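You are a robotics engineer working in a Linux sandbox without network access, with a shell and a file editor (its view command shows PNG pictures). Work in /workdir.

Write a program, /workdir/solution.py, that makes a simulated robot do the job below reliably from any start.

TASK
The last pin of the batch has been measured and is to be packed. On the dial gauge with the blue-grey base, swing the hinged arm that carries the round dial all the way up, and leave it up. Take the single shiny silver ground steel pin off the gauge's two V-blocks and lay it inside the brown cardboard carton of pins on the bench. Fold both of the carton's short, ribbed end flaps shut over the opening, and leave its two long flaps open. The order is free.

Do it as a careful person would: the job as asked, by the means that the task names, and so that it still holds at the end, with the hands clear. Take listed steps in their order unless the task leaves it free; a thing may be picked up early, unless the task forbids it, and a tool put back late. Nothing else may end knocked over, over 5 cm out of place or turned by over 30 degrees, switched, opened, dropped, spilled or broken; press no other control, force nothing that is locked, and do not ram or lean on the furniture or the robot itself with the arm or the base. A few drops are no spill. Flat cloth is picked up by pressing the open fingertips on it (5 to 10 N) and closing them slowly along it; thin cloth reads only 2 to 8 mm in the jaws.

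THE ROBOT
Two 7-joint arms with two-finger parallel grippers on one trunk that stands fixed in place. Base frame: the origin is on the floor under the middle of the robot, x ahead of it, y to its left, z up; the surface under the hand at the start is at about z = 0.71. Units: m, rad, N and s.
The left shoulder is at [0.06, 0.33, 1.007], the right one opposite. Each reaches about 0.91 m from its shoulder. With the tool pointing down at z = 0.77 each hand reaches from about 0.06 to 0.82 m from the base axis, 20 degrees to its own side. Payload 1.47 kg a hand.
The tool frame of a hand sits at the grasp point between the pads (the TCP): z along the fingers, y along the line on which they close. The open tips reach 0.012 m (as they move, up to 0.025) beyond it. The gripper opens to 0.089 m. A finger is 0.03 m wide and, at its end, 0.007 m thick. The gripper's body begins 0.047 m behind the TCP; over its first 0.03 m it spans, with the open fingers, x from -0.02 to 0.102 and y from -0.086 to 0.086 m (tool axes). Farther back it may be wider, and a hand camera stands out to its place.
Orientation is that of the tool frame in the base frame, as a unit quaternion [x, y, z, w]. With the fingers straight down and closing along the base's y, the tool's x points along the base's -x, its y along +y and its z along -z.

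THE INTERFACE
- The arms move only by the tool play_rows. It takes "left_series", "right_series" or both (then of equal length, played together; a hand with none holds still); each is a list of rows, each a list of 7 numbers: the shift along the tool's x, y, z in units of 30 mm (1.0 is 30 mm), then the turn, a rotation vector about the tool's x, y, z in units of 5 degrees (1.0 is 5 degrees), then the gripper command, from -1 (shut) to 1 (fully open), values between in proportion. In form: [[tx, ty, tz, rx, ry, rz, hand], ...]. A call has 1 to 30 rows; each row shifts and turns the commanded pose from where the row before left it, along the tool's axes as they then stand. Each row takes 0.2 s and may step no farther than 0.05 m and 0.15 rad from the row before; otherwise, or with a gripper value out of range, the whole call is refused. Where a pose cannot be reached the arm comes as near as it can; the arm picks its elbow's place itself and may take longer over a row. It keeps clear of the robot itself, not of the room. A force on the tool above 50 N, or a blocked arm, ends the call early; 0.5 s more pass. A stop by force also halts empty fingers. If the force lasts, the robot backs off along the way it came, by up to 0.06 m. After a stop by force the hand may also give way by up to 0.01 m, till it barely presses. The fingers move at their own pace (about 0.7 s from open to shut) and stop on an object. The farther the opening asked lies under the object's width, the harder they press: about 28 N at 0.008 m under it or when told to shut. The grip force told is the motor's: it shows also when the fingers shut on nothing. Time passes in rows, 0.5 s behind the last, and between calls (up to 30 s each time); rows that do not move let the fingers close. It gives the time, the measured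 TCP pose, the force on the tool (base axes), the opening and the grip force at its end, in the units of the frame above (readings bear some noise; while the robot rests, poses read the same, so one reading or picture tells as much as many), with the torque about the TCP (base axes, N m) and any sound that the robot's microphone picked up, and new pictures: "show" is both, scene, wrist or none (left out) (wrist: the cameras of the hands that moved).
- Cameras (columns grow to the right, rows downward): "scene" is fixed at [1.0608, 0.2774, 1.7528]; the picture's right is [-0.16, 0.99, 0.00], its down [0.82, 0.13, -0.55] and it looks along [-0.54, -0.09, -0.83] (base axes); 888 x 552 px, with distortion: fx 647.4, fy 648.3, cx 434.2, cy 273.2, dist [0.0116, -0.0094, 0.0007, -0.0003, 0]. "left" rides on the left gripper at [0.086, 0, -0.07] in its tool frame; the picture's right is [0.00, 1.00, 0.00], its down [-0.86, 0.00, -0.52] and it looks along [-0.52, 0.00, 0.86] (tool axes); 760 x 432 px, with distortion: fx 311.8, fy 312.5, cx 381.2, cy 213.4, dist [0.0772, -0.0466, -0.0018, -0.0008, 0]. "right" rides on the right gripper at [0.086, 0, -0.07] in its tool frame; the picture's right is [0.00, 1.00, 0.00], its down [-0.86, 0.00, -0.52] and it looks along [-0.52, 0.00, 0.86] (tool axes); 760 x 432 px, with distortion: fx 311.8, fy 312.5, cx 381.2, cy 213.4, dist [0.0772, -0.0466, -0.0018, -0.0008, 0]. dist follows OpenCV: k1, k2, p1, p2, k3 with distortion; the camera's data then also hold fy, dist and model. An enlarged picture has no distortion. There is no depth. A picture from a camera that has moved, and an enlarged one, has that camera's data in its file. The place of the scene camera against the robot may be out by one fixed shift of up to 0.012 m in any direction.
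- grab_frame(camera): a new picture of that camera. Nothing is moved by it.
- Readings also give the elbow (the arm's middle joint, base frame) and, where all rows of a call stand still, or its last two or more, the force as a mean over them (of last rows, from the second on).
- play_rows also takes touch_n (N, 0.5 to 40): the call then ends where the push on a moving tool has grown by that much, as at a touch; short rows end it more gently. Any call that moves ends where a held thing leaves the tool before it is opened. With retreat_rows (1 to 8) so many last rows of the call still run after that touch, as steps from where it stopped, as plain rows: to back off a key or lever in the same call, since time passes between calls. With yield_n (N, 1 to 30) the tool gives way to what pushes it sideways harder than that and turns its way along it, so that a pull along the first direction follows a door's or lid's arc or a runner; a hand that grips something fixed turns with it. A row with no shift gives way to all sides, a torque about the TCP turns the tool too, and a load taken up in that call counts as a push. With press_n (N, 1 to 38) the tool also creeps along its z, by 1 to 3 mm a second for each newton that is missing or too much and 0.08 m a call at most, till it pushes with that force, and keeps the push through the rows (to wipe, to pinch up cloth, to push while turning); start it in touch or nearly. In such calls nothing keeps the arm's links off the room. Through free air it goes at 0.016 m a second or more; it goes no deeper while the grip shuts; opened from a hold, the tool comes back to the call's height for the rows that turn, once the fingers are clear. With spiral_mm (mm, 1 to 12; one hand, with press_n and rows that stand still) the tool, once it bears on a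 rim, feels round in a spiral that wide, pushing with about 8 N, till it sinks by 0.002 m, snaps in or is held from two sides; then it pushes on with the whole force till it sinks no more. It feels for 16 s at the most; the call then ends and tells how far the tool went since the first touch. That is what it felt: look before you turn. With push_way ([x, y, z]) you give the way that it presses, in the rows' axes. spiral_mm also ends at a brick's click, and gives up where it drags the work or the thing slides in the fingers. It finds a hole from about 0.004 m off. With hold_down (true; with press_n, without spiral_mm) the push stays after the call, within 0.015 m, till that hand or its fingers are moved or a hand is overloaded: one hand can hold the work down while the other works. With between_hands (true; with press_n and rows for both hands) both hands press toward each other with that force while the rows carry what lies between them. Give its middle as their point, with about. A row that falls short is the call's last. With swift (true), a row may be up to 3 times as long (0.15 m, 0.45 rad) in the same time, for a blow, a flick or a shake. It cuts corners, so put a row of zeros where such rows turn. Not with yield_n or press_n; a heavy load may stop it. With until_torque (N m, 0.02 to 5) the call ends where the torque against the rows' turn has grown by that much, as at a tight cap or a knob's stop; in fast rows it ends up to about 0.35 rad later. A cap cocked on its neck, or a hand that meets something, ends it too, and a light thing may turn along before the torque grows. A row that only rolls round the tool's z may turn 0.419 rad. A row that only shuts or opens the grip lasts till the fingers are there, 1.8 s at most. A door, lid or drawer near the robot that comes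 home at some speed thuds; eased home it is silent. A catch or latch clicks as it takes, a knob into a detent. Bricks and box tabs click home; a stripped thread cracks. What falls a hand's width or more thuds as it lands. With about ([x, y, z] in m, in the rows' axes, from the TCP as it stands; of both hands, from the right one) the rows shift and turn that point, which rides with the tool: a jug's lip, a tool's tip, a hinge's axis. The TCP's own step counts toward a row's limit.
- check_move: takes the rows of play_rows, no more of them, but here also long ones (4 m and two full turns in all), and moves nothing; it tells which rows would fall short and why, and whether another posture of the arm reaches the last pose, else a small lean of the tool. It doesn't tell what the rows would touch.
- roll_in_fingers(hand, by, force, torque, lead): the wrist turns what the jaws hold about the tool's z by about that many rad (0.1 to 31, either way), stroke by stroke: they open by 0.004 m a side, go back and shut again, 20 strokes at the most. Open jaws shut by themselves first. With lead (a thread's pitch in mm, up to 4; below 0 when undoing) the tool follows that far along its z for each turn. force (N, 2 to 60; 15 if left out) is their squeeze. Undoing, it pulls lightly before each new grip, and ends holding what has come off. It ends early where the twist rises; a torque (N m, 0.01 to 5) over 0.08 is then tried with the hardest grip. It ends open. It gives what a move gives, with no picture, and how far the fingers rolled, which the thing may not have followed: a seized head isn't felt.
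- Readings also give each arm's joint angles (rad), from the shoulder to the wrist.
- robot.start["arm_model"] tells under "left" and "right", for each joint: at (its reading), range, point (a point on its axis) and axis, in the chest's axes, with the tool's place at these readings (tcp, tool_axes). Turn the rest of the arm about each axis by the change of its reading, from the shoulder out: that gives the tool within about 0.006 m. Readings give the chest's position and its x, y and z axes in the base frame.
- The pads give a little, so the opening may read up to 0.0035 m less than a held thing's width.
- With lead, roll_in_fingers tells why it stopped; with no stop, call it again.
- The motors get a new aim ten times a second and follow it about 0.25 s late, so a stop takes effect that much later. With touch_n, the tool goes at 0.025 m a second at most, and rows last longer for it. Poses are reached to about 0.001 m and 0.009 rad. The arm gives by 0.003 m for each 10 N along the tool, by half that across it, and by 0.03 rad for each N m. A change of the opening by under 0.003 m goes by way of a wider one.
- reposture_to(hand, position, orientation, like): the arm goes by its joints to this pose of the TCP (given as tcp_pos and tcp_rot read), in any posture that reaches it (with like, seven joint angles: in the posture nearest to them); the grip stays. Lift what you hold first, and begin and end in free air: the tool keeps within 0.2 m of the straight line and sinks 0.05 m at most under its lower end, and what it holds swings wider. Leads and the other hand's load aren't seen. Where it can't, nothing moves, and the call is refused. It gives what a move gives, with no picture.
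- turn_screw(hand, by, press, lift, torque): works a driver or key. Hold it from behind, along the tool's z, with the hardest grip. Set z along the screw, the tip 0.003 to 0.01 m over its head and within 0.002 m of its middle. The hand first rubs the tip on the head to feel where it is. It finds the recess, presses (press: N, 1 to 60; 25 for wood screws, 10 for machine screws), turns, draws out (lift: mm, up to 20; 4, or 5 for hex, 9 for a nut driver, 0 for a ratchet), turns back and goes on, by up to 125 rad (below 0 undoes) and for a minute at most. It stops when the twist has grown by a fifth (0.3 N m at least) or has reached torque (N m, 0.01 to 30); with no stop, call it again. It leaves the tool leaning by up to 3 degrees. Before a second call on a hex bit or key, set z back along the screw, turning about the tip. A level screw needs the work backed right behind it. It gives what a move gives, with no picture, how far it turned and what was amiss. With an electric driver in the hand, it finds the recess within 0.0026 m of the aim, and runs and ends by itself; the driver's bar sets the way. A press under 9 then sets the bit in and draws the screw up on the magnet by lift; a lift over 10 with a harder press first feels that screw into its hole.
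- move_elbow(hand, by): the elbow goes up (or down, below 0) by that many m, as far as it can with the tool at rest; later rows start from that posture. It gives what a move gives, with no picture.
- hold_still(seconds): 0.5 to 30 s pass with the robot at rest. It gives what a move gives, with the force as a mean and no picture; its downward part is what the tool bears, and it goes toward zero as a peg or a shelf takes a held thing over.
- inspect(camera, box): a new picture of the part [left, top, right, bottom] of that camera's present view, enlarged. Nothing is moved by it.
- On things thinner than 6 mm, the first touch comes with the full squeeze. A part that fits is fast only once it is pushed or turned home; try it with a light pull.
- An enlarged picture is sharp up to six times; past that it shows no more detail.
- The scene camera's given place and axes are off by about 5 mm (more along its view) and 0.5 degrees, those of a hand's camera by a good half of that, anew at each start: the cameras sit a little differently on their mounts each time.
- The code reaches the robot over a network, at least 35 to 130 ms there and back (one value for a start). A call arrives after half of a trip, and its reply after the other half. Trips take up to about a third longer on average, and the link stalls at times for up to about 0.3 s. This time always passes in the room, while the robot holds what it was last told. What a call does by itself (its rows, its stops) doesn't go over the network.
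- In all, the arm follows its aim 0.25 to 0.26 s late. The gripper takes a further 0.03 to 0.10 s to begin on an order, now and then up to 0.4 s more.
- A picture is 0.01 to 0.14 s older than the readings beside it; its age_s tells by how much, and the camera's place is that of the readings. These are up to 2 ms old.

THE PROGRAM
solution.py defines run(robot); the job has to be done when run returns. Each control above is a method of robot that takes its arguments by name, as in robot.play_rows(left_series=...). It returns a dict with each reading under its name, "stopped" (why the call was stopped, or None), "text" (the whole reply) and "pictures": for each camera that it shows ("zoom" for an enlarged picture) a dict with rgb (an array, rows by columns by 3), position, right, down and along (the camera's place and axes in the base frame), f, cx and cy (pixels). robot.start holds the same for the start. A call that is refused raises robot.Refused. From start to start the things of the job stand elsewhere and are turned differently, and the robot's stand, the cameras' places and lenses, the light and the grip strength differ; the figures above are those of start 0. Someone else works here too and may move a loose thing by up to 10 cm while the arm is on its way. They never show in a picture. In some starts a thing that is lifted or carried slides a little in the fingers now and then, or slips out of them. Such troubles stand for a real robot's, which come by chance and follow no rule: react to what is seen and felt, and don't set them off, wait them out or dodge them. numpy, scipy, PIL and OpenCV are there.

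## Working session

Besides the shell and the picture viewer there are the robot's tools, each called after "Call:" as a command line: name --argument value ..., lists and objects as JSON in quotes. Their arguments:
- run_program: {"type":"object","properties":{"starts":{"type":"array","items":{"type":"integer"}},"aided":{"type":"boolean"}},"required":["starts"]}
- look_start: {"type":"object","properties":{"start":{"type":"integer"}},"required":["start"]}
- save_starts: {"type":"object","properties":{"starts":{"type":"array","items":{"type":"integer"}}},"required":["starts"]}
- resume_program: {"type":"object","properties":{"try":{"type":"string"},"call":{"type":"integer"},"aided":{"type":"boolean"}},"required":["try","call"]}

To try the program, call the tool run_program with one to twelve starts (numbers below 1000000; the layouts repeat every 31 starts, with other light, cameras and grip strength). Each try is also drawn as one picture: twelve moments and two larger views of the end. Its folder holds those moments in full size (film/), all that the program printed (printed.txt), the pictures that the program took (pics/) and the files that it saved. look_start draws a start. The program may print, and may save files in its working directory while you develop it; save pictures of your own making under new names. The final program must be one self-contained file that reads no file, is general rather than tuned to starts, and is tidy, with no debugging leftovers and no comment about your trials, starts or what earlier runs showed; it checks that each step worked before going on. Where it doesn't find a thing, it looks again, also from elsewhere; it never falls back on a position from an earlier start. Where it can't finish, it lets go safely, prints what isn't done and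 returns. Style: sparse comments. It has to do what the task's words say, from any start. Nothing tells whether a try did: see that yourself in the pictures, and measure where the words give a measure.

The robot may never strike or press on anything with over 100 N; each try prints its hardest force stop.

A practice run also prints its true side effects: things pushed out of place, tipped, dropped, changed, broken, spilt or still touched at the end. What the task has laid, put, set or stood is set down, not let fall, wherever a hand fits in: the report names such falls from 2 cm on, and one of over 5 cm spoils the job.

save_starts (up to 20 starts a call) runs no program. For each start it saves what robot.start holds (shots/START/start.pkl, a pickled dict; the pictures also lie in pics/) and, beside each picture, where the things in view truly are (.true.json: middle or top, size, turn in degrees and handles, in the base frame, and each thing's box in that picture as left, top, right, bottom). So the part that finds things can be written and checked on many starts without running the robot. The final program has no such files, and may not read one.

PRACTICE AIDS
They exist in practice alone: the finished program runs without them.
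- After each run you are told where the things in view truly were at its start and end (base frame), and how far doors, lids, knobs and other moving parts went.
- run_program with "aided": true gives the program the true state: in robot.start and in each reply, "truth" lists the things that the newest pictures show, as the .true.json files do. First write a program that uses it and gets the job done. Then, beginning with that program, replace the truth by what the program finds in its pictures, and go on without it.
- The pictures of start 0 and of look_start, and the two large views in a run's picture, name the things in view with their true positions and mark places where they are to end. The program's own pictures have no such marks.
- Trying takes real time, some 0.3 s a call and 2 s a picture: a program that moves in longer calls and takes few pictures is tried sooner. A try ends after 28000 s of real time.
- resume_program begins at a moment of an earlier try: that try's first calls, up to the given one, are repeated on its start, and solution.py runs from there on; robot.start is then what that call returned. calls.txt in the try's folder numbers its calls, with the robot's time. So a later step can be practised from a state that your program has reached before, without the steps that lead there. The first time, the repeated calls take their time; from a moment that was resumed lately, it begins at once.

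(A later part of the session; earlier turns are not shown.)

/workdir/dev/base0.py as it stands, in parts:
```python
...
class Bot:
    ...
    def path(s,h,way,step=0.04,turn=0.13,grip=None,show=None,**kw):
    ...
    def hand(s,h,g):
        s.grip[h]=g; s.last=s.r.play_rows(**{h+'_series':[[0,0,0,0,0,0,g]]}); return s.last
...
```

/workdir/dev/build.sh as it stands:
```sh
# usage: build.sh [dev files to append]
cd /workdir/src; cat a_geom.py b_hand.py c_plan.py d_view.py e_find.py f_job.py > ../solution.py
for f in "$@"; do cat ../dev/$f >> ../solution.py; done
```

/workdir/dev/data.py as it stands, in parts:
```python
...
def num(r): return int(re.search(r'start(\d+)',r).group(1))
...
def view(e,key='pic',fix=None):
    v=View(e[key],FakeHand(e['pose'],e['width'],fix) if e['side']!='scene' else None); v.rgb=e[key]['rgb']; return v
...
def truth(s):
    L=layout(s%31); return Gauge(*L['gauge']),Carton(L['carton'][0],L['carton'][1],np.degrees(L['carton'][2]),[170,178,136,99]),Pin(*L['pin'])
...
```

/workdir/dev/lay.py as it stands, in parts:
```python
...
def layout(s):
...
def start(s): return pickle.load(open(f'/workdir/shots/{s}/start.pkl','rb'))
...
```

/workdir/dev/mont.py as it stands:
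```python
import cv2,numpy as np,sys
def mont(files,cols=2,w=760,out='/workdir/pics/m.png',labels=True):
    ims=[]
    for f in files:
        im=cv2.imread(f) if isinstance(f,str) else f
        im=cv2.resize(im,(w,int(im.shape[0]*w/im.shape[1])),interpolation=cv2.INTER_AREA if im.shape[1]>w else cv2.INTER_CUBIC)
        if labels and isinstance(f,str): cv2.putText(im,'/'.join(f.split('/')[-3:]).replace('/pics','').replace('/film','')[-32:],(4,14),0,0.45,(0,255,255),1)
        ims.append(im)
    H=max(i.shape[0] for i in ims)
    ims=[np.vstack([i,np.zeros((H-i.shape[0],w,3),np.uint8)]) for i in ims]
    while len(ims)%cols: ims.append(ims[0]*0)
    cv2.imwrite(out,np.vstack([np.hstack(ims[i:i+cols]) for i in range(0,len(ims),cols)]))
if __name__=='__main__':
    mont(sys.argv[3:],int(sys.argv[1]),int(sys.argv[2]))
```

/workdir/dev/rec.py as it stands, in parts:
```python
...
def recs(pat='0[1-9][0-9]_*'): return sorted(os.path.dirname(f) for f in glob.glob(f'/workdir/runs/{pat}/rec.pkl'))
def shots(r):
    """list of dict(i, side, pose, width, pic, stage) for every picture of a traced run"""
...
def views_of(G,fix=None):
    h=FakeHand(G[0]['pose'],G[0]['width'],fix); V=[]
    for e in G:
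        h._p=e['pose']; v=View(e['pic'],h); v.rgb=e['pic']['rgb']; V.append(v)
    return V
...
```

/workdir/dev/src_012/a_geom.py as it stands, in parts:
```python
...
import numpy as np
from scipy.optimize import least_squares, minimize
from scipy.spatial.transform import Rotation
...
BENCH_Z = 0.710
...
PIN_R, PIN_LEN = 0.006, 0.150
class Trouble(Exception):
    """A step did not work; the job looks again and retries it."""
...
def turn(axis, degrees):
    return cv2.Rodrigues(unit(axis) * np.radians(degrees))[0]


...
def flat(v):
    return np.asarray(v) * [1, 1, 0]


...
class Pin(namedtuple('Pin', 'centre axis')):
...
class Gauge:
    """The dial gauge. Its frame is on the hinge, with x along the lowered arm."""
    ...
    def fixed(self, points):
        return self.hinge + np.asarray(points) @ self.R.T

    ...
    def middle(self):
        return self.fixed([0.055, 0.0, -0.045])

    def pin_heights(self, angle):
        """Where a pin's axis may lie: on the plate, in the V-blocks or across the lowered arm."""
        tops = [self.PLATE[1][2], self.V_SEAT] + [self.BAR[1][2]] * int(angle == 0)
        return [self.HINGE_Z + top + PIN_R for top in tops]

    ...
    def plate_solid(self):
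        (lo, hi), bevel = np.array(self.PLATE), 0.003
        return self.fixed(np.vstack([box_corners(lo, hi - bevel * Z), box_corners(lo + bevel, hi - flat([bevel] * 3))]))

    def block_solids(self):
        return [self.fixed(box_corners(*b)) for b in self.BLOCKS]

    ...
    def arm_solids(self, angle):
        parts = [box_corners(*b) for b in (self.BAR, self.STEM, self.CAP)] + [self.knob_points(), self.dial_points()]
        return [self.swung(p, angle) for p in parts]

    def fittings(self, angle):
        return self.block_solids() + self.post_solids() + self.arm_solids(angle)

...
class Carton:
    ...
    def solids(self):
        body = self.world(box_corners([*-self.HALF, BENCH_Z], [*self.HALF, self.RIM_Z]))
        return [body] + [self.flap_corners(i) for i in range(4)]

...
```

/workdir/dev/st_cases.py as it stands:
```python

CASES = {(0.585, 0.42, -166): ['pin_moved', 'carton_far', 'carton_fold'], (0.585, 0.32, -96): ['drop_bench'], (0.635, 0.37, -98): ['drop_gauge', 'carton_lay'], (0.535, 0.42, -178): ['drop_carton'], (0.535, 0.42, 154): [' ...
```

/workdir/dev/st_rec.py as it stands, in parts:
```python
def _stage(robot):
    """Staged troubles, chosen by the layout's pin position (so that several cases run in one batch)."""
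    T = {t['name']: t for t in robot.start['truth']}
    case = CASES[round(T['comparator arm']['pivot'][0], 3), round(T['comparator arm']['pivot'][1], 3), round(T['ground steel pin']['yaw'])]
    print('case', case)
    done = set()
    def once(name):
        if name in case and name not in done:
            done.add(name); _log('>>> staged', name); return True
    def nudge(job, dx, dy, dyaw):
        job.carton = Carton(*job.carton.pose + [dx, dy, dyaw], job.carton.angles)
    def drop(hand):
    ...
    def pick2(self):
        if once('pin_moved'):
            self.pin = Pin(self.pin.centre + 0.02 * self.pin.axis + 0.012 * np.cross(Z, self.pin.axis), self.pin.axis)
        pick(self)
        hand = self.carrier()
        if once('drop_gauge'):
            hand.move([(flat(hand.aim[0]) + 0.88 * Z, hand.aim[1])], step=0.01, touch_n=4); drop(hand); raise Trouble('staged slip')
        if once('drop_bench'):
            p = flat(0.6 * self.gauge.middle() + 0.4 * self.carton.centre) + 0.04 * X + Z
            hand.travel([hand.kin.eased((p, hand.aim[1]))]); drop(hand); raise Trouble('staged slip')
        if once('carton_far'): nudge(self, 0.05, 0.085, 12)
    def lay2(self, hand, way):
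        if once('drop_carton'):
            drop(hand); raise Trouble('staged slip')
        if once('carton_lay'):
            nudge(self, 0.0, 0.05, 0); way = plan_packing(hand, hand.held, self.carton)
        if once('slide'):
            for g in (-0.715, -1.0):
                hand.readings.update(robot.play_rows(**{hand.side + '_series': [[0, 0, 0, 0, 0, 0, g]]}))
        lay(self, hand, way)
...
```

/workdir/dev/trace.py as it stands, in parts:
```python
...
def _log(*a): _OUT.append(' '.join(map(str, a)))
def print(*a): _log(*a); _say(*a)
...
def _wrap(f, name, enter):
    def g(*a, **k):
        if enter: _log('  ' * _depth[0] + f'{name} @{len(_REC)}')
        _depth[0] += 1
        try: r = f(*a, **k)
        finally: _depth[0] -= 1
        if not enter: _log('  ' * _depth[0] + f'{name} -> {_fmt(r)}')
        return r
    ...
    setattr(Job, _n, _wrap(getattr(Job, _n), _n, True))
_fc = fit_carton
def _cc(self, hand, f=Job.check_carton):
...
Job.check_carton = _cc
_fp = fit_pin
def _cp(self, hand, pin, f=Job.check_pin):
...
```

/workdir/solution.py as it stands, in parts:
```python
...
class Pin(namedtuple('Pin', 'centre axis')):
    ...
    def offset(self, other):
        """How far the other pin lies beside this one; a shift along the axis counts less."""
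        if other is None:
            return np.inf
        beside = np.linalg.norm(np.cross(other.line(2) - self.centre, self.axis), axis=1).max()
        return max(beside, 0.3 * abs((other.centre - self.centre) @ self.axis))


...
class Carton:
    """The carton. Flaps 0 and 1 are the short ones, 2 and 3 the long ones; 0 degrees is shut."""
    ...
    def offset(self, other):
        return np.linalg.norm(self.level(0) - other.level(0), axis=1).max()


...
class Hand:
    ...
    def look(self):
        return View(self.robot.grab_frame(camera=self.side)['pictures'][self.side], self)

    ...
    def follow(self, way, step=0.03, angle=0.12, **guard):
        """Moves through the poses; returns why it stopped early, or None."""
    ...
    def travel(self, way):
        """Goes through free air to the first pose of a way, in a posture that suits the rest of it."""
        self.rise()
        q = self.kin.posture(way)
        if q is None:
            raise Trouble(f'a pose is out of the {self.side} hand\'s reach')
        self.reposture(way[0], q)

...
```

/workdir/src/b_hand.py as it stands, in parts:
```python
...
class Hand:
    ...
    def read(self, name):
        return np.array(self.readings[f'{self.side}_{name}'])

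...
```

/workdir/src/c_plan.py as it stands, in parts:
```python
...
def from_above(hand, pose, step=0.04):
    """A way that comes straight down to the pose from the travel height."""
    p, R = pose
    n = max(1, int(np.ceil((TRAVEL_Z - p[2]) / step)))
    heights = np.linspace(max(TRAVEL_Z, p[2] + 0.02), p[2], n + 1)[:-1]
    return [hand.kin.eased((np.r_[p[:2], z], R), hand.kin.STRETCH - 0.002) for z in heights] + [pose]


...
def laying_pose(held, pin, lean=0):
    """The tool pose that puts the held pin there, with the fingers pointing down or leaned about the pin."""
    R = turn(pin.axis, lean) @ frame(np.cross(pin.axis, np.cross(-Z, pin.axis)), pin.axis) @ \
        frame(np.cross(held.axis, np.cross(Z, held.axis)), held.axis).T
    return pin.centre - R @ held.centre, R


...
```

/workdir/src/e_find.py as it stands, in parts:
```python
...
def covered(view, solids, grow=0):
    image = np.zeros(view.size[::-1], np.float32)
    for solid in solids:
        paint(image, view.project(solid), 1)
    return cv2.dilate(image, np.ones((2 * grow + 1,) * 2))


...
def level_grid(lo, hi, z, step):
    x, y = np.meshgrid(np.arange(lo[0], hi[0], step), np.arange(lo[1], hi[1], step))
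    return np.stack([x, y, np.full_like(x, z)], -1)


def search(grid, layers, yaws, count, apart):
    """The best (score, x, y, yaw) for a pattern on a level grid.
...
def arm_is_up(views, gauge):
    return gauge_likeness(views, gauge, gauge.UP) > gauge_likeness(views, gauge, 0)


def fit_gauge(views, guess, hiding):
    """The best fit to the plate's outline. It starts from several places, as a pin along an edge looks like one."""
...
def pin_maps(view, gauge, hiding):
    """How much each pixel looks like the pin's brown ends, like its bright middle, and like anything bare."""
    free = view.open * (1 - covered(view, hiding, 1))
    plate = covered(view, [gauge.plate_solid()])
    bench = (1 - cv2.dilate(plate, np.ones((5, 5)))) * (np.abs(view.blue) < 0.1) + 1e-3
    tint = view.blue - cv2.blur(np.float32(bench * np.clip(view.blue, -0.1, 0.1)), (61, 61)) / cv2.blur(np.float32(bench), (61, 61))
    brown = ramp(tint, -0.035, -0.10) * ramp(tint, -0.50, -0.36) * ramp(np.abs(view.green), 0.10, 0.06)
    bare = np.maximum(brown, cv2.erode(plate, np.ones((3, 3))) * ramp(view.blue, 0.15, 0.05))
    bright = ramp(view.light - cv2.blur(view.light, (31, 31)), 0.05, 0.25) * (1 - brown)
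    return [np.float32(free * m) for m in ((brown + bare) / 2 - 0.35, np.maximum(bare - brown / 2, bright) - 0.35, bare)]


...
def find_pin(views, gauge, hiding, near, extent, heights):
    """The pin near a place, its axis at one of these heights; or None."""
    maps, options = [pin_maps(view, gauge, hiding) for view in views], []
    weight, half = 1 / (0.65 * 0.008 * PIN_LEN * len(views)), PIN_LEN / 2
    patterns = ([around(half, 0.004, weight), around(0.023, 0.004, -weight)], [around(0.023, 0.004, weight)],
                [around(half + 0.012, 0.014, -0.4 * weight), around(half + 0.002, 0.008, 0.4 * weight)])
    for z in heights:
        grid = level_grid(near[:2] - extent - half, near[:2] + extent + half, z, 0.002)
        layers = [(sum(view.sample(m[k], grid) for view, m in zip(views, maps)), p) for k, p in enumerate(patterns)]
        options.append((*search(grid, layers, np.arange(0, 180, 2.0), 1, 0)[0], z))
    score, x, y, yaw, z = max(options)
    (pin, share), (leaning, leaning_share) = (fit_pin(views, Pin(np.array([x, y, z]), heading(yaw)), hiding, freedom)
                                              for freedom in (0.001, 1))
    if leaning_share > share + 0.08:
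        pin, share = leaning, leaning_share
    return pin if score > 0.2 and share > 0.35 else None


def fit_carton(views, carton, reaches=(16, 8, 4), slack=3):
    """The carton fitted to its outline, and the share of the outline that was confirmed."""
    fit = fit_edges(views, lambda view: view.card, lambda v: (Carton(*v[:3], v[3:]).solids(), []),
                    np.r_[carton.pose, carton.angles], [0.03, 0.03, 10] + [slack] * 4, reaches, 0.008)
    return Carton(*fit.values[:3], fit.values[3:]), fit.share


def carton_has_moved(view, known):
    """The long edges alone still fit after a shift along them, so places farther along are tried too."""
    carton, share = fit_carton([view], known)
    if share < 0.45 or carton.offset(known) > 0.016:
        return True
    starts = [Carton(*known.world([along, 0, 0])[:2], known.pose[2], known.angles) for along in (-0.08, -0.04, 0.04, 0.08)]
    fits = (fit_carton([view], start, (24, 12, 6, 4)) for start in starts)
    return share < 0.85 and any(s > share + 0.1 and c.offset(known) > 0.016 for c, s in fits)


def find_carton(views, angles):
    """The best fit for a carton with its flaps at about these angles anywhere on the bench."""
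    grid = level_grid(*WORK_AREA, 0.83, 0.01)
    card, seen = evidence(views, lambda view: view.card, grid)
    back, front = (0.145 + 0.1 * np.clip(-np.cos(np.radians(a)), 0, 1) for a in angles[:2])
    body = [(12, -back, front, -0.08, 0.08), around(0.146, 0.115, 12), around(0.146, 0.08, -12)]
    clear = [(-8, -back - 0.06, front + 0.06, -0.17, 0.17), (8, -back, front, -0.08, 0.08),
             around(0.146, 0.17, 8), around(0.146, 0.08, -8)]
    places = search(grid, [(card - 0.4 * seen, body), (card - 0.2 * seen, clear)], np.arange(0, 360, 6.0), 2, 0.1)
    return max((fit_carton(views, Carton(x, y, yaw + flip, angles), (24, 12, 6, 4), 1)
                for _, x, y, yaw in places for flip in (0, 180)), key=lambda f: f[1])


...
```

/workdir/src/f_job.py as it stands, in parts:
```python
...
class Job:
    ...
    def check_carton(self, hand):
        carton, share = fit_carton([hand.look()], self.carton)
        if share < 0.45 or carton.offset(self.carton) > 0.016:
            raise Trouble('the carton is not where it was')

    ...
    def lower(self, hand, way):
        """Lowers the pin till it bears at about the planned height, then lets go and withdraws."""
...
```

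```bash
cd /workdir; cat > dev/tfp.py <<'E'
from rec import *
import data
from multiprocessing import Pool
def job(r):
    s=num(r); g,c,pin=truth(s); out=[]
    log=[]
    def spy(*a,f=search):
        x=f(*a); log.append(x[0][0]); return x
    def spy2(*a,f=fit_pin):
        x=f(*a); log.append(-x[1]); return x
    data.search,data.fit_pin=spy,spy2
    S=[e for e in shots(r) if e['side']!='scene']
    txt=open(r+'/out.txt').read()
    groups=[]
    i=0
    while i+2<len(S):
        G=S[i:i+3]
        if all(abs(e['pose'][0][2]-1.0)<.004 and e['width']>.08 for e in G) and G[2]['i']-G[0]['i']==4: groups.append(G); i+=3
        else: i+=1
    for n,G in enumerate(groups):
        V=views_of(G); p,R=G[1]['pose']; R=R@turn(Y,-5); near=p+R[:,2]*(0.735-p[2])/R[2,2]
        ang=100*(n>0) if s%31 not in(2,9) else None
        if np.linalg.norm(flat(near-g.middle()))<.15:
            V[0].hand.camera_fix=None; f=fit_gauge(V,g,[]); fix=f.camera_fix; gg=Gauge(*f.values); ang=100*arm_is_up(V,gg)
        V=views_of(G,fix)
        del log[:]
        pn=data.find_pin(V,gg,gg.fittings(ang)+c.solids(),near,.18,[BENCH_Z+PIN_R]+gg.pin_heights(ang))
        out.append(f'{s} {G[0]["stage"][1][:10]} score {max(log[:-2]):.2f} share {-log[-2]:.2f} {-log[-1]:.2f} {None if pn is None else pn.centre.round(3)}')
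    return out
if __name__=='__main__':
    for o in Pool(4).map(job,recs('015_*')+recs('012_*114')+recs('011_*83')+recs('013_*'),1): print('\n'.join(o))
E
cd dev; time OMP_NUM_THREADS=1 python3 tfp.py > /tmp/fp.txt; grep -v None /tmp/fp.txt | sort -k4 -n | head -24; echo; grep None /tmp/fp.txt | sort -k4 -n -r | head -8;  grep None /tmp/fp.txt | sort -k6 -n -r | head -8
```

```text
8 look_at_ca score 0.20 share 0.43 0.56 [ 0.555 -0.342  0.709]
8 look_at_ca score 0.26 share 0.47 0.47 [0.88  0.683 0.716]
8 look_at_ca score 0.30 share 0.61 0.61 [0.795 0.802 0.716]
125 look_at_ga score 0.37 share 0.91 0.92 [0.705 0.421 0.738]
153 look_at_ga score 0.41 share 0.87 0.88 [0.705 0.369 0.738]
6 look_at_ga score 0.43 share 1.00 1.00 [0.615 0.439 0.738]
152 look_at_ga score 0.47 share 0.93 0.92 [0.706 0.42  0.738]
144 look_at_ga score 0.48 share 0.98 0.99 [0.606 0.376 0.738]
151 look_at_ga score 0.51 share 0.99 0.99 [0.648 0.496 0.738]
134 look_at_ga score 0.55 share 0.92 0.92 [0.622 0.442 0.738]
165 look_at_ga score 0.57 share 0.99 0.99 [0.622 0.441 0.738]
114 search_pin score 0.58 share 0.98 0.98 [0.682 0.193 0.716]
146 look_at_ga score 0.59 share 0.94 0.95 [0.578 0.34  0.738]
3 look_at_ga score 0.60 share 0.90 0.90 [0.627 0.354 0.738]
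114 look_at_ga score 0.66 share 0.95 0.96 [0.766 0.446 0.738]
114 search_pin score 0.67 share 0.94 0.95 [0.731 0.143 0.716]
133 look_at_ga score 0.67 share 0.88 0.88 [0.649 0.036 0.738]
25 look_at_ga score 0.68 share 0.99 0.99 [0.62  0.401 0.738]
114 look_at_ga score 0.69 share 0.94 0.94 [0.765 0.446 0.738]
7 look_at_ga score 0.69 share 0.95 0.96 [0.673 0.339 0.738]
125 look_at_ga score 0.71 share 0.86 0.87 [0.705 0.42  0.738]
83 search_pin score 0.73 share 0.82 0.82 [0.684 0.196 0.716]
0 look_at_ga score 0.75 share 0.97 0.98 [0.658 0.487 0.738]
134 look_at_ga score 0.75 share 0.96 0.95 [0.622 0.442 0.738]

8 look_at_ca score 0.16 share 0.37 0.45 None
8 look_at_ca score 0.15 share 0.50 0.51 None
8 look_at_ca score 0.15 share 0.08 0.09 None
8 look_at_ca score 0.15 share 0.07 0.08 None
125 look_at_ga score 0.14 share 0.56 0.72 None
8 look_at_ca score 0.13 share 0.43 0.43 None
8 look_at_ga score 0.12 share 0.22 0.24 None
8 look_at_ca score 0.12 share 0.28 0.25 None
125 look_at_ga score 0.14 share 0.56 0.72 None
154 look_at_ga score 0.10 share 0.53 0.54 None
0 look_at_ga score 0.11 share 0.52 0.55 None
8 look_at_ca score 0.15 share 0.50 0.51 None
151 look_at_ga score 0.09 share 0.48 0.41 None
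83 look_at_ga score 0.07 share 0.44 0.42 None
8 look_at_ca score 0.13 share 0.43 0.43 None
8 look_at_ca score 0.16 share 0.37 0.45 None
real	3m7.051s
user	5m40.188s
sys	0m0.965s
```

```bash
cd /workdir/dev; sed -i "s/recs('015_\*')+recs('012_\*114')+recs('011_\*83')+recs('013_\*')/sum((recs(a) for a in sys.argv[1:]),[])/; s/Pool(4)/Pool(2)/" tfp.py; time OMP_NUM_THREADS=1 python3 tfp.py '01[012]_*' > /tmp/fp2.txt; grep -v None /tmp/fp2.txt | awk '{m=($6>$7?$6:$7); print $4+m, $0}' | sort -n | head -12;  grep None /tmp/fp2.txt | sort -k4 -n -r | head -4
```

```text
1.23 74 look_at_ga score 0.40 share 0.82 0.83 [0.704 0.468 0.738]
1.24 74 look_at_ga score 0.39 share 0.84 0.85 [0.704 0.468 0.738]
1.25 74 look_at_ga score 0.42 share 0.82 0.83 [0.704 0.468 0.738]
1.29 77 look_at_ga score 0.43 share 0.86 0.86 [0.705 0.42  0.738]
1.32 67 look_at_ga score 0.44 share 0.88 0.88 [0.656 0.47  0.738]
1.33 67 look_at_ga score 0.45 share 0.87 0.88 [0.656 0.47  0.738]
1.35 74 look_at_ga score 0.48 share 0.87 0.87 [0.704 0.469 0.738]
1.37 110 look_at_ga score 0.47 share 0.90 0.89 [0.705 0.42  0.738]
1.4 102 look_at_ga score 0.63 share 0.77 0.77 [0.648 0.037 0.738]
1.41 103 look_at_ga score 0.54 share 0.85 0.87 [0.622 0.442 0.738]
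1.41 73 look_at_ga score 0.47 share 0.94 0.93 [0.705 0.369 0.738]
1.42 73 look_at_ga score 0.48 share 0.93 0.94 [0.705 0.369 0.738]
102 look_at_ga score 0.14 share 0.18 0.17 None
116 look_at_ga score 0.13 share 0.11 0.11 None
75 look_at_ga score 0.12 share 0.12 0.13 None
67 look_at_ga score 0.12 share 0.10 0.20 None
real	3m52.433s
user	6m59.155s
sys	0m0.782s
```

```bash
cd /workdir; python3 - <<'E'
p='/workdir/src/e_find.py'; s=open(p).read()
s=s.replace("return pin if score > 0.2 and share > 0.35 else None","return pin if score > 0.2 and score + share > 1 else None")
old=s[s.index('def carton_has_moved'):s.index('def find_carton')]
new='''def carton_has_moved(view, known):
    """The long edges still fit after a shift along them, so places farther along are tried too."""
    carton, share = fit_carton([view], known)
    if share < 0.45 or carton.offset(known) > 0.016:
        return True
    starts = (Carton(*known.pose + along * known.R[:, 0], known.angles) for along in (-0.08, -0.04, 0.04, 0.08))
    fits = (fit_carton([view], start, (24, 12, 6, 4)) for start in starts)
    return share < 0.85 and any(s > share + 0.1 and c.offset(known) > 0.016 for c, s in fits)


'''
s=s.replace(old,new); open(p,'w').write(s)
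p='/workdir/src/f_job.py'; s=open(p).read()
s=s.replace('''        carton, share = fit_carton([hand.look()], self.carton)
        if share < 0.45 or carton.offset(self.carton) > 0.016:
''','''        if carton_has_moved(hand.look(), self.carton):
''')
open(p,'w').write(s)
E
sh dev/build.sh; awk 'length>120{print NR": "$0}' solution.py; python3 -m pyflakes solution.py 2>&1 | head; python3 -m pycodestyle --max-line-length=120 solution.py 2>&1 | head -20; python3 - <<'E'
import ast,re
s=open('/workdir/solution.py').read(); t=ast.parse(s)
names=[n.name for n in ast.walk(t) if isinstance(n,(ast.FunctionDef,ast.ClassDef))]
for n in ast.walk(t):
    if isinstance(n,(ast.Import,ast.ImportFrom)): names+=[a.asname or a.name for a in n.names]
    if isinstance(n,ast.Name) and isinstance(n.ctx,ast.Store) and n.id.isupper(): names.append(n.id)
    if isinstance(n,ast.Attribute) and isinstance(n.ctx,ast.Store): names.append(n.attr)
print([n for n in set(names) if len(re.findall(r'\b'+n+r'\b',s))<2])
for f in ast.walk(t):
    if isinstance(f,ast.FunctionDef):
        st={n.id for n in ast.walk(f) if isinstance(n,ast.Name) and isinstance(n.ctx,ast.Store)}|{a.arg for a in f.args.args}
        ld={n.id for n in ast.walk(f) if isinstance(n,ast.Name) and isinstance(n.ctx,ast.Load)}
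        u=st-ld-{'_','self'}
        if u: print(f.name,u)
print([i for i,l in enumerate(s.split('\n')) if l!=l.rstrip()], repr(s[-30:]), len(re.findall(r'\n\n\n\n',s)))
E
```

```text
640:             extra = 0.002 * bool(feed) + 0.05 * abs(along - feed) + 0.3 * max(abs(along - feed) - 0.025 - 0.011 * raised, 0)
943:     size = 2 + int(max(np.hypot(max(-x0, x1), max(-y0, y1)) for _, boxes in layers for _, x0, x1, y0, y1 in boxes) / step)
982:     plate, blocks = (level_grid(lo, hi, Gauge.HINGE_Z + box[1][2] - 0.003, step) for box in (Gauge.PLATE, Gauge.BLOCKS[0]))
988:     return [Gauge(*pose) for score, *pose in search(plate, layers, np.arange(-180, 180, yaw_step), 3, 0.15) if score > 0.2]
995:         plate, bare = covered(view, [gauge.plate_solid()]), covered(view, gauge.block_solids() + gauge.arm_solids(angle))
1023:     tint = view.blue - cv2.blur(np.float32(bench * np.clip(view.blue, -0.1, 0.1)), (61, 61)) / cv2.blur(np.float32(bench), (61, 61))
1027:     return [np.float32(free * m) for m in ((brown + bare) / 2 - 0.35, np.maximum(bare - brown / 2, bright) - 0.35, bare)]
1374:         if hand.follow(grasp.escape[:2], step=0.005, angle=0.04, touch_n=10) or hand.follow(grasp.escape[2:], step=0.015):
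python3.13: No module named pyflakes
python3.13: No module named pycodestyle
['minimize', 'run']
search {'score'}
[] "n packed, short flaps shut.')\n" 2
```

```bash
cd /workdir; python3 - <<'E'
def sub(f,*pairs):
    p='/workdir/src/'+f; s=open(p).read()
    for a,b in pairs:
        assert s.count(a)==1,(f,a); s=s.replace(a,b)
    open(p,'w').write(s)
sub('a_geom.py',("import least_squares, minimize","import least_squares"))
sub('c_plan.py',("""            extra = 0.002 * bool(feed) + 0.05 * abs(along - feed) + 0.3 * max(abs(along - feed) - 0.025 - 0.011 * raised, 0)
""","""            off = abs(along - feed)
            extra = 0.002 * bool(feed) + 0.05 * off + 0.3 * max(off - 0.025 - 0.011 * raised, 0)
"""))
sub('e_find.py',
("""    size = 2 + int(max(np.hypot(max(-x0, x1), max(-y0, y1)) for _, boxes in layers for _, x0, x1, y0, y1 in boxes) / step)
""","""    radius = max(np.hypot(max(-x0, x1), max(-y0, y1)) for _, boxes in layers for _, x0, x1, y0, y1 in boxes)
    size = 2 + int(radius / step)
"""),
("""    plate, blocks = (level_grid(lo, hi, Gauge.HINGE_Z + box[1][2] - 0.003, step) for box in (Gauge.PLATE, Gauge.BLOCKS[0]))
""","""    plate, blocks = (level_grid(lo, hi, Gauge.HINGE_Z + top[2] - 0.003, step)
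                     for _, top in (Gauge.PLATE, Gauge.BLOCKS[0]))
"""),
("""    return [Gauge(*pose) for score, *pose in search(plate, layers, np.arange(-180, 180, yaw_step), 3, 0.15) if score > 0.2]
""","""    places = search(plate, layers, np.arange(-180, 180, yaw_step), 3, 0.15)
    return [Gauge(*pose) for score, *pose in places if score > 0.2]
"""),
("""        plate, bare = covered(view, [gauge.plate_solid()]), covered(view, gauge.block_solids() + gauge.arm_solids(angle))
""","""        plate = covered(view, [gauge.plate_solid()])
        bare = covered(view, gauge.block_solids() + gauge.arm_solids(angle))
"""),
("""    bench = (1 - cv2.dilate(plate, np.ones((5, 5)))) * (np.abs(view.blue) < 0.1) + 1e-3
    tint = view.blue - cv2.blur(np.float32(bench * np.clip(view.blue, -0.1, 0.1)), (61, 61)) / cv2.blur(np.float32(bench), (61, 61))
""","""    bench = np.float32((1 - cv2.dilate(plate, np.ones((5, 5)))) * (np.abs(view.blue) < 0.1) + 1e-3)
    tint = view.blue - cv2.blur(np.float32(bench * np.clip(view.blue, -0.1, 0.1)), (61, 61)) / cv2.blur(bench, (61, 61))
"""),
("""    return [np.float32(free * m) for m in ((brown + bare) / 2 - 0.35, np.maximum(bare - brown / 2, bright) - 0.35, bare)]
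""","""    ends, middle = (brown + bare) / 2, np.maximum(bare - brown / 2, bright)
    return [np.float32(free * m) for m in (ends - 0.35, middle - 0.35, bare)]
"""))
sub('f_job.py',("""        if hand.follow(grasp.escape[:2], step=0.005, angle=0.04, touch_n=10) or hand.follow(grasp.escape[2:], step=0.015):
""","""        if hand.follow(grasp.escape[:2], step=0.005, angle=0.04, touch_n=10) \\
                or hand.follow(grasp.escape[2:], step=0.015):
"""))
import glob
for p in sorted(glob.glob('/workdir/src/*.py')):
    s=open(p).read().strip('\n')+'\n'
    if 'a_geom' not in p: s='\n\n'+s
    open(p,'w').write(s)
E
sh dev/build.sh; awk 'length>120{print NR": "$0}' solution.py; python3 - <<'E'
import re
s=open('/workdir/solution.py').read(); print([s[m.start()-40:m.end()+40] for m in re.finditer(r'\n\n\n\n',s)], len(s.split('\n')))
E
grep -n "#" solution.py; grep -n "print(" solution.py
python3 - <<'E'
s=open('/workdir/dev/st_rec.py').read()
s=s.replace("        if once('carton_far')","""        if once('vblocks'):
            seat = Pin(self.gauge.fixed([0.085, 0, Gauge.V_SEAT + PIN_R]), self.gauge.R[:, 1])
            p, R = max((laying_pose(hand.held, Pin(seat.centre, sg * seat.axis)) for sg in (1, -1)), key=lambda q: q[1][:, 0] @ hand.aim[1][:, 0])
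            way = from_above(hand, (p, R)) + [(p - 0.014 * Z, R)]
            hand.travel(way); self.lower(hand, way); _log('truth', [t for t in robot.grab_frame(camera=hand.side)['truth'] if t['name'].startswith('ground')]); raise Trouble('staged: pin put on the V-blocks')
        if once('carton_far')""")
s=s.replace("case = CASES[round(T['comparator arm']['pivot'][0], 3), round(T['comparator arm']['pivot'][1], 3), round(T['ground steel pin']['yaw'])]","case = CASES[round(T['comparator arm']['pivot'][0], 3), round(T['comparator arm']['pivot'][1], 3), round(T['ground steel pin']['yaw'])]")
open('/workdir/dev/st_rec.py','w').write(s)
import sys; sys.path.insert(0,'/workdir/dev')
from lay import *
cases={1:['vblocks'],22:['vblocks','carton_lay'],21:['carton_far'],10:[]}
o={}
for s,c in cases.items():
    T=layout(s)['T']; o[round(T['comparator arm']['pivot'][0],3),round(T['comparator arm']['pivot'][1],3),round(T['ground steel pin']['yaw'])]=c
open('/workdir/dev/st_cases.py','w').write('\nCASES = '+repr(o)+'\n'); print(o)
s=open('/workdir/dev/trace.py').read()
a=s.index("_fc = fit_carton"); b=s.index("_fp = fit_pin")
s=s[:a]+"carton_has_moved = _wrap(carton_has_moved, 'carton_has_moved', False)\n"+s[b:]
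open('/workdir/dev/trace.py','w').write(s)
E
sh dev/build.sh trace.py st_rec.py st_cases.py
```

```text
[] 1538
21:# ---------------------------------------------------------------- geometry
84:# ---------------------------------------------------------------- the things of the job
189:    # outward direction, hinge distance, hinge height, length, half width
243:# ---------------------------------------------------------------- the gripper's shape
288:# ---------------------------------------------------------------- arms
466:# ---------------------------------------------------------------- planning
755:# ---------------------------------------------------------------- pictures
846:# ---------------------------------------------------------------- fitting models to pictures
976:# ---------------------------------------------------------------- finding the things
1153:# ---------------------------------------------------------------- the job
1168:    # ---- looking
1298:    # ---- the gauge's arm
1333:    # ---- the pin
1430:    # ---- the flaps
1480:    # ---- the whole
971:def footprint(box, margin, weight):
986:    layers = [(painted, [footprint(Gauge.PLATE, 0, 72), footprint(Gauge.PLATE, 0.03, -36)]),
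987:              (seen, [footprint(Gauge.PLATE, 0, -7)]),
989:               [footprint(box, margin, weight) for box in Gauge.BLOCKS for margin, weight in ((0, -180), (0.006, 90))])]
1288:        print('The pin left the fingers over the carton and is nowhere on the bench: it lies among the others.')
1502:                print(f'Trouble: {trouble}.')
1537:    print(f'Not done: {", ".join(undone)}.' if undone else 'Done: arm up, pin packed, short flaps shut.')
{(0.585, 0.42, -90): ['vblocks'], (0.535, 0.37, 82): ['vblocks', 'carton_lay'], (0.735, 0.47, -100): ['carton_far'], (0.585, 0.47, -107): []}
```

Call:
run_program --starts '[1,22,145,134]' --aided true

```text
start 1: the program ran to its end; ended at 300 s after 127 calls; force stops 0; side effects: none; picture: runs/016_start1/film.png
truly, at the start (base frame, m): comparator arm middle [0.668, 0.42, 0.833], turned to -0.0 degrees (shut 0.0, open 100.0); ground steel pin middle [0.705, 0.42, 0.738], turned -90.0 degrees; pin carton top [0.495, -0.228, 0.714], turned 70.0 degrees; pin carton outer short flap middle [0.428, -0.412, 0.827], turned to 170.2 degrees (shut 0.0, open 140.0); pin carton inner short flap middle [0.563, -0.044, 0.819], turned to 178.2 degrees (shut 0.0, open 140.0); pin carton plain flap middle [0.408, -0.196, 0.866], turned to 99.0 degrees (shut 0.0, open 140.0); degreaser spray bottle trigger middle [0.45, 0.771, 0.89], turned to -0.0 degrees (shut 0.0, open 20.0); pin carton taped flap middle [0.605, -0.268, 0.852], turned to 136.2 degrees (shut 0.0, open 140.0); degreaser spray bottle middle [0.46, 0.8, 0.822], turned 70.0 degrees; oil tin middle [0.47, 0.67, 0.745], turned -90.0 degrees; pin carton middle [0.495, -0.228, 0.765], turned 70.0 degrees; unground steel pin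 middle [0.505, -0.218, 0.73], turned 164.0 degrees; unground steel pin middle [0.5, -0.23, 0.73], turned 164.0 degrees; unground steel pin middle [0.497, -0.242, 0.73], turned 164.0 degrees; unground steel pin middle [0.492, -0.253, 0.73], turned 164.0 degrees; unground steel pin middle [0.487, -0.265, 0.73], turned 164.0 degrees
truly, at the end (base frame, m): comparator arm middle [0.53, 0.42, 0.867], turned to 100.0 degrees (shut 0.0, open 100.0); ground steel pin middle [0.503, -0.205, 0.741], turned 70.0 degrees; pin carton top [0.495, -0.228, 0.714], turned 70.0 degrees; pin carton outer short flap middle [0.463, -0.315, 0.818], turned to -0.0 degrees (shut 0.0, open 140.0); pin carton inner short flap middle [0.527, -0.141, 0.818], turned to -0.0 degrees (shut 0.0, open 140.0); degreaser spray bottle trigger middle [0.45, 0.771, 0.89], turned to -0.0 degrees (shut 0.0, open 20.0); comparator needle middle [0.524, 0.412, 0.878], turned to -135.0 degrees (shut -140.0, open 140.0); degreaser spray bottle middle [0.46, 0.8, 0.822], turned 70.0 degrees; comparator plunger middle [0.589, 0.42, 0.879], slid to -0.0 (shut 0.0, open 0.005); oil tin middle [0.47, 0.67, 0.745], turned -90.0 degrees
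truly, parts that move: comparator arm turns from 0 (shut) to 100 (open) degrees: -0 at the start, -0 to 100 on the way, 100 at the end; pin carton outer short flap turns from 0 (shut) to 140 (open) degrees: 170.2 at the start, -0 to 170.3 on the way, -0 at the end; pin carton inner short flap turns from 0 (shut) to 140 (open) degrees: 178.2 at the start, -0 to 178.7 on the way, -0 at the end; pin carton plain flap turns from 0 (shut) to 140 (open) degrees: 99 at the start, 99 to 99.2 on the way, 99.2 at the end; degreaser spray bottle trigger turns from 0 (shut) to 20 (open) degrees: -0 at the start, -0 to -0 on the way, -0 at the end; pin carton taped flap turns from 0 (shut) to 140 (open) degrees: 136.2 at the start, 136.2 to 137 on the way, 137 at the end; comparator plunger slides from 0 (shut) to 5 (open) mm: -0 at the start, -0 to -0 on the way, -0 at the end; driving dog screw turns from 0 (shut) to 450 (open) degrees: 0 at the start, 0 to 0 on the way, 0 at the end
case ['vblocks']
Trouble: staged: pin put on the V-blocks.
Done: arm up, pin packed, short flaps shut.

start 22: the program ran to its end; ended at 328 s after 141 calls; force stops 0; side effects: none; picture: runs/016_start22/film.png
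truly, at the start (base frame, m): comparator arm middle [0.618, 0.37, 0.833], turned to -0.0 degrees (shut 0.0, open 100.0); ground steel pin middle [0.578, 0.34, 0.738], turned 82.0 degrees; pin carton top [0.472, -0.265, 0.714], turned -93.0 degrees; pin carton outer short flap middle [0.483, -0.07, 0.826], turned to 170.2 degrees (shut 0.0, open 140.0); pin carton inner short flap middle [0.461, -0.461, 0.819], turned to 178.2 degrees (shut 0.0, open 140.0); pin carton taped flap middle [0.355, -0.258, 0.852], turned to 136.2 degrees (shut 0.0, open 140.0); pin carton plain flap middle [0.564, -0.27, 0.866], turned to 99.0 degrees (shut 0.0, open 140.0); pin carton middle [0.472, -0.265, 0.765], turned -93.0 degrees; unground steel pin middle [0.466, -0.252, 0.73], turned 1.0 degrees; unground steel pin middle [0.468, -0.24, 0.73], turned 1.0 degrees; unground steel pin middle [0.467, -0.265, 0.73], turned 1.0 degrees; unground steel pin middle [0.469, -0.228, 0.73], turned 1.0 degrees; unground steel pin middle [0.466, -0.277, 0.73], turned 1.0 degrees; unground steel pin middle [0.472, -0.215, 0.73], turned 1.0 degrees; unground steel pin middle [0.469, -0.203, 0.73], turned 1.0 degrees; unground steel pin middle [0.47, -0.19, 0.73], turned 1.0 degrees
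truly, at the end (base frame, m): comparator arm middle [0.48, 0.37, 0.867], turned to 100.0 degrees (shut 0.0, open 100.0); ground steel pin middle [0.475, -0.225, 0.742], turned -93.0 degrees; pin carton outer short flap middle [0.477, -0.173, 0.818], turned to -0.0 degrees (shut 0.0, open 140.0); pin carton inner short flap middle [0.467, -0.357, 0.818], turned to -0.0 degrees (shut 0.0, open 140.0); degreaser spray bottle trigger middle [0.4, 0.721, 0.89], turned to -0.0 degrees (shut 0.0, open 20.0); degreaser spray bottle middle [0.41, 0.75, 0.822], turned 70.0 degrees; comparator needle middle [0.474, 0.362, 0.878], turned to -135.0 degrees (shut -140.0, open 140.0); oil tin middle [0.42, 0.62, 0.745], turned -90.0 degrees; comparator plunger middle [0.539, 0.37, 0.879], slid to -0.0 (shut 0.0, open 0.005); pin carton taped flap middle [0.354, -0.258, 0.852], turned to 136.9 degrees (shut 0.0, open 140.0)
truly, parts that move: comparator arm turns from 0 (shut) to 100 (open) degrees: -0 at the start, -0 to 100 on the way, 100 at the end; pin carton outer short flap turns from 0 (shut) to 140 (open) degrees: 170.2 at the start, -0 to 170.3 on the way, -0 at the end; pin carton inner short flap turns from 0 (shut) to 140 (open) degrees: 178.2 at the start, -0 to 178.6 on the way, -0 at the end; pin carton taped flap turns from 0 (shut) to 140 (open) degrees: 136.2 at the start, 136.2 to 136.9 on the way, 136.9 at the end; pin carton plain flap turns from 0 (shut) to 140 (open) degrees: 99 at the start, 99 to 99.2 on the way, 99.2 at the end; degreaser spray bottle trigger turns from 0 (shut) to 20 (open) degrees: -0 at the start, -0 to -0 on the way, -0 at the end; driving dog screw turns from 0 (shut) to 450 (open) degrees: 0 at the start, 0 to 0 on the way, 0 at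 the end; comparator needle turns from -140 (shut) to 140 (open) degrees: -135 at the start, -135 to -135 on the way, -135 at the end
case ['vblocks', 'carton_lay']
Trouble: staged: pin put on the V-blocks.
Trouble: the carton is not where it was.
Done: arm up, pin packed, short flaps shut.

start 145: the program ran to its end; ended at 267 s after 112 calls; force stops 0; side effects: none; picture: runs/016_start145/film.png
truly, at the start (base frame, m): comparator arm middle [0.818, 0.47, 0.833], turned to -0.0 degrees (shut 0.0, open 100.0); ground steel pin middle [0.766, 0.447, 0.738], turned -100.0 degrees; pin carton top [0.649, -0.167, 0.714], turned -77.0 degrees; pin carton outer short flap middle [0.605, 0.024, 0.826], turned to 170.2 degrees (shut 0.0, open 140.0); pin carton inner short flap middle [0.693, -0.358, 0.819], turned to 178.2 degrees (shut 0.0, open 140.0); pin carton taped flap middle [0.534, -0.194, 0.852], turned to 136.2 degrees (shut 0.0, open 140.0); oil tin middle [0.62, 0.72, 0.745], turned -90.0 degrees
truly, at the end (base frame, m): comparator arm middle [0.68, 0.47, 0.867], turned to 100.0 degrees (shut 0.0, open 100.0); ground steel pin middle [0.652, -0.114, 0.742], turned -77.0 degrees; pin carton outer short flap middle [0.628, -0.077, 0.818], turned to -0.0 degrees (shut 0.0, open 140.0); pin carton inner short flap middle [0.67, -0.257, 0.818], turned to -0.0 degrees (shut 0.0, open 140.0); degreaser spray bottle trigger middle [0.6, 0.821, 0.89], turned to -0.0 degrees (shut 0.0, open 20.0)
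truly, parts that move: comparator arm turns from 0 (shut) to 100 (open) degrees: -0 at the start, -0 to 100 on the way, 100 at the end; pin carton outer short flap turns from 0 (shut) to 140 (open) degrees: 170.2 at the start, -0 to 170.3 on the way, -0 at the end; pin carton inner short flap turns from 0 (shut) to 140 (open) degrees: 178.2 at the start, -0 to 178.6 on the way, -0 at the end; pin carton taped flap turns from 0 (shut) to 140 (open) degrees: 136.2 at the start, 136.2 to 137 on the way, 137 at the end; pin carton plain flap turns from 0 (shut) to 140 (open) degrees: 99 at the start, 99 to 99.2 on the way, 99.2 at the end; driving dog screw turns from 0 (shut) to 450 (open) degrees: 0 at the start, 0 to 0 on the way, 0 at the end; degreaser spray bottle trigger turns from 0 (shut) to 20 (open) degrees: -0 at the start, -0 to -0 on the way, -0 at the end; comparator plunger slides from 0 (shut) to 5 (open) mm: -0 at the start, -0 to -0 on the way, -0 at the end
case ['carton_far']
Done: arm up, pin packed, short flaps shut.

start 134: the program ran to its end; ended at 303 s after 133 calls; force stops 0; side effects: none; picture: runs/016_start134/film.png
truly, at the start (base frame, m): comparator arm middle [0.668, 0.47, 0.833], turned to -0.0 degrees (shut 0.0, open 100.0); ground steel pin middle [0.622, 0.442, 0.738], turned -107.0 degrees; pin carton top [0.494, -0.115, 0.714], turned 174.0 degrees; pin carton outer short flap middle [0.689, -0.136, 0.827], turned to 170.2 degrees (shut 0.0, open 140.0); pin carton inner short flap middle [0.299, -0.094, 0.819], turned to 178.2 degrees (shut 0.0, open 140.0); pin carton taped flap middle [0.507, 0.002, 0.852], turned to 136.2 degrees (shut 0.0, open 140.0); pin carton plain flap middle [0.484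, -0.207, 0.866], turned to 99.0 degrees (shut 0.0, open 140.0); pin carton middle [0.494, -0.115, 0.765], turned 174.0 degrees; degreaser spray bottle trigger middle [0.45, 0.821, 0.89], turned to -0.0 degrees (shut 0.0, open 20.0); unground steel pin middle [0.482, -0.108, 0.73], turned -92.0 degrees; unground steel pin middle [0.494, -0.11, 0.73], turned -92.0 degrees; unground steel pin middle [0.507, -0.11, 0.73], turned -92.0 degrees; unground steel pin middle [0.519, -0.112, 0.73], turned -92.0 degrees; unground steel pin middle [0.531, -0.114, 0.73], turned -92.0 degrees; unground steel pin middle [0.544, -0.117, 0.73], turned -92.0 degrees; unground steel pin middle [0.556, -0.115, 0.73], turned -92.0 degrees
truly, at the end (base frame, m): comparator arm middle [0.53, 0.47, 0.867], turned to 100.0 degrees (shut 0.0, open 100.0); ground steel pin middle [0.492, -0.115, 0.742], turned -6.0 degrees; pin carton outer short flap middle [0.586, -0.125, 0.818], turned to -0.0 degrees (shut 0.0, open 140.0); pin carton inner short flap middle [0.402, -0.105, 0.818], turned to -0.0 degrees (shut 0.0, open 140.0); comparator needle middle [0.524, 0.462, 0.878], turned to -135.0 degrees (shut -140.0, open 140.0); comparator plunger middle [0.589, 0.47, 0.879], slid to -0.0 (shut 0.0, open 0.005); oil tin middle [0.47, 0.72, 0.745], turned -90.0 degrees; degreaser spray bottle middle [0.46, 0.85, 0.822], turned 70.0 degrees
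truly, parts that move: comparator arm turns from 0 (shut) to 100 (open) degrees: -0 at the start, -0 to 100 on the way, 100 at the end; pin carton outer short flap turns from 0 (shut) to 140 (open) degrees: 170.2 at the start, -0 to 170.3 on the way, -0 at the end; pin carton inner short flap turns from 0 (shut) to 140 (open) degrees: 178.2 at the start, -0 to 178.6 on the way, -0 at the end; pin carton taped flap turns from 0 (shut) to 140 (open) degrees: 136.2 at the start, 136.2 to 137 on the way, 137 at the end; pin carton plain flap turns from 0 (shut) to 140 (open) degrees: 99 at the start, 99 to 99.2 on the way, 99.2 at the end; degreaser spray bottle trigger turns from 0 (shut) to 20 (open) degrees: -0 at the start, -0 to -0 on the way, -0 at the end; driving dog screw turns from 0 (shut) to 450 (open) degrees: 0 at the start, 0 to 0 on the way, 0 at the end; comparator plunger slides from 0 (shut) to 5 (open) mm: -0 at the start, -0 to -0 on the way, -0 at the end
case []
Trouble: something is in the way under the flap.
Done: arm up, pin packed, short flaps shut.
```

```bash
cd /workdir; for s in 1 22 145; do echo == $s; grep -vE "flap_angle|fit_gauge" runs/016_start$s/out.txt | cut -c1-230 | sed -n '/>>>/,/pin_lies_in -> True/p' | head -24; done; grep -vE "flap_angle|fit_gauge" runs/016_start134/out.txt | cut -c1-200 | sed -n '/pin_lies_in/,$p' | head -18
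```

```text
== 1
>>> staged vblocks
lower @39
  ! @42 t103.3 stopped in row 11 (left hand): the force on the tool changed by as much as was asked; the  [] at [0.6696, 0.4201, 0.7763] w 0.012
truth [{'name': 'ground steel pin', 'centre': [0.67, 0.42, 0.755], 'size': [0.15, 0.012, 0.012], 'yaw': -90.0, 'tilt': 0, 'foot_top_z': [0.749, 0.761]}]
Trouble: staged: pin put on the V-blocks.
back_off @46
search_pin @48
  find_pin -> Pin([0.6694 0.4201 0.7575] yaw 90.1 tilt 0.0)
pick @55
  plan_grasp -> Grasp(left w0.034 strokes 0 held [-0.     0.     0.016] score 0.0130)
  check_pin -> (Pin([0.6704 0.4196 0.7575] yaw 90.1 tilt 0.0), 1.000)
look_at_carton @64
  read_carton -> (Carton([  0.4947  -0.2278 429.9206] [171. 177. 135.  98.]), 0.962)
carton_has_moved -> False
lower @68
  ! @71 t163.6 stopped in row 9 (left hand): the force on the tool changed by as much as was asked; the c [] at [0.5019, -0.2084, 0.7611] w 0.012
look_at_carton @74
  read_carton -> (Carton([  0.4961  -0.2289 429.7078] [173. 177. 134.  99.]), 0.843)
pin_lies_in -> True
== 22
>>> staged vblocks
lower @47
  ! @50 t122.2 stopped in row 10 (left hand): the force on the tool changed by as much as was asked; the  [] at [0.62, 0.3709, 0.7757] w 0.0121
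truth [{'name': 'ground steel pin', 'centre': [0.62, 0.371, 0.755], 'size': [0.15, 0.012, 0.012], 'yaw': 90.0, 'tilt': 0, 'foot_top_z': [0.749, 0.761]}]
Trouble: staged: pin put on the V-blocks.
back_off @54
search_pin @56
  find_pin -> Pin([0.6207 0.3722 0.7575] yaw 90.4 tilt 0.0)
pick @63
  plan_grasp -> Grasp(left w0.034 strokes 0 held [0.    0.    0.016] score 0.0133)
  check_pin -> (Pin([0.6216 0.3714 0.7575] yaw 90.3 tilt 0.0), 1.000)
look_at_carton @72
  read_carton -> (Carton([  0.4728  -0.2644 267.1268] [173. 176. 136. 100.]), 0.876)
>>> staged carton_lay
carton_has_moved -> True
Trouble: the carton is not where it was.
back_off @76
look_at_carton @78
    find_carton -> (Carton([  0.4729  -0.2646 267.1312] [174. 176. 136. 100.]), 0.912)
  read_carton -> (Carton([  0.4729  -0.2646 267.1312] [174. 176. 136. 100.]), 0.912)
carton_has_moved -> False
lower @82
  ! @85 t190.0 stopped in row 8 (left hand): the force on the tool changed by as much as was asked; the c [] at [0.4743, -0.2254, 0.7613] w 0.0118
look_at_carton @88
== 145
>>> staged carton_far
look_at_carton @45
    find_carton -> (Carton([  0.6468  -0.1682 282.9374] [170. 177. 134. 101.]), 0.957)
  read_carton -> (Carton([  0.6468  -0.1682 282.9374] [170. 177. 134. 101.]), 0.957)
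  read_carton -> (Carton([  0.6471  -0.1679 282.9354] [172. 177. 135. 100.]), 0.865)
carton_has_moved -> False
lower @52
  ! @55 t131.6 stopped in row 9 (left hand): the force on the tool changed by as much as was asked; the c [] at [0.6487, -0.1169, 0.7627] w 0.0119
look_at_carton @58
  read_carton -> (Carton([  0.65    -0.1675 282.9578] [171. 176. 134. 101.]), 0.894)
pin_lies_in -> True
pin_lies_in -> True
plan_fold -> Fold(0, 'right', -90)
fold @61
  carton_has_moved -> False
  ! @67 t150.5 stopped in row 9 (right hand): the force on the tool changed by as much as was asked; the  [] at [0.7043, -0.2637, 0.8303] w 0.0001
Trouble: something is in the way under the flap.
back_off @68
look_at_carton @70
  read_carton -> (Carton([  0.4906  -0.114  173.6747] [173. 176. 134.  98.]), 0.897)
plan_prising -> Fold(0, 'right', -90)
prise @75
  carton_has_moved -> False
look_at_carton @82
  read_carton -> (Carton([  0.4917  -0.1157 173.7696] [119. 176. 135.  98.]), 0.933)
plan_fold -> Fold(0, 'right', -96)
fold @87
  carton_has_moved -> False
  ! @96 t220.9 stopped in row 19 (right hand): the force on the tool changed by as much as was asked; the [] at [0.5633, -0.1244, 0.8434] w 0.0
```

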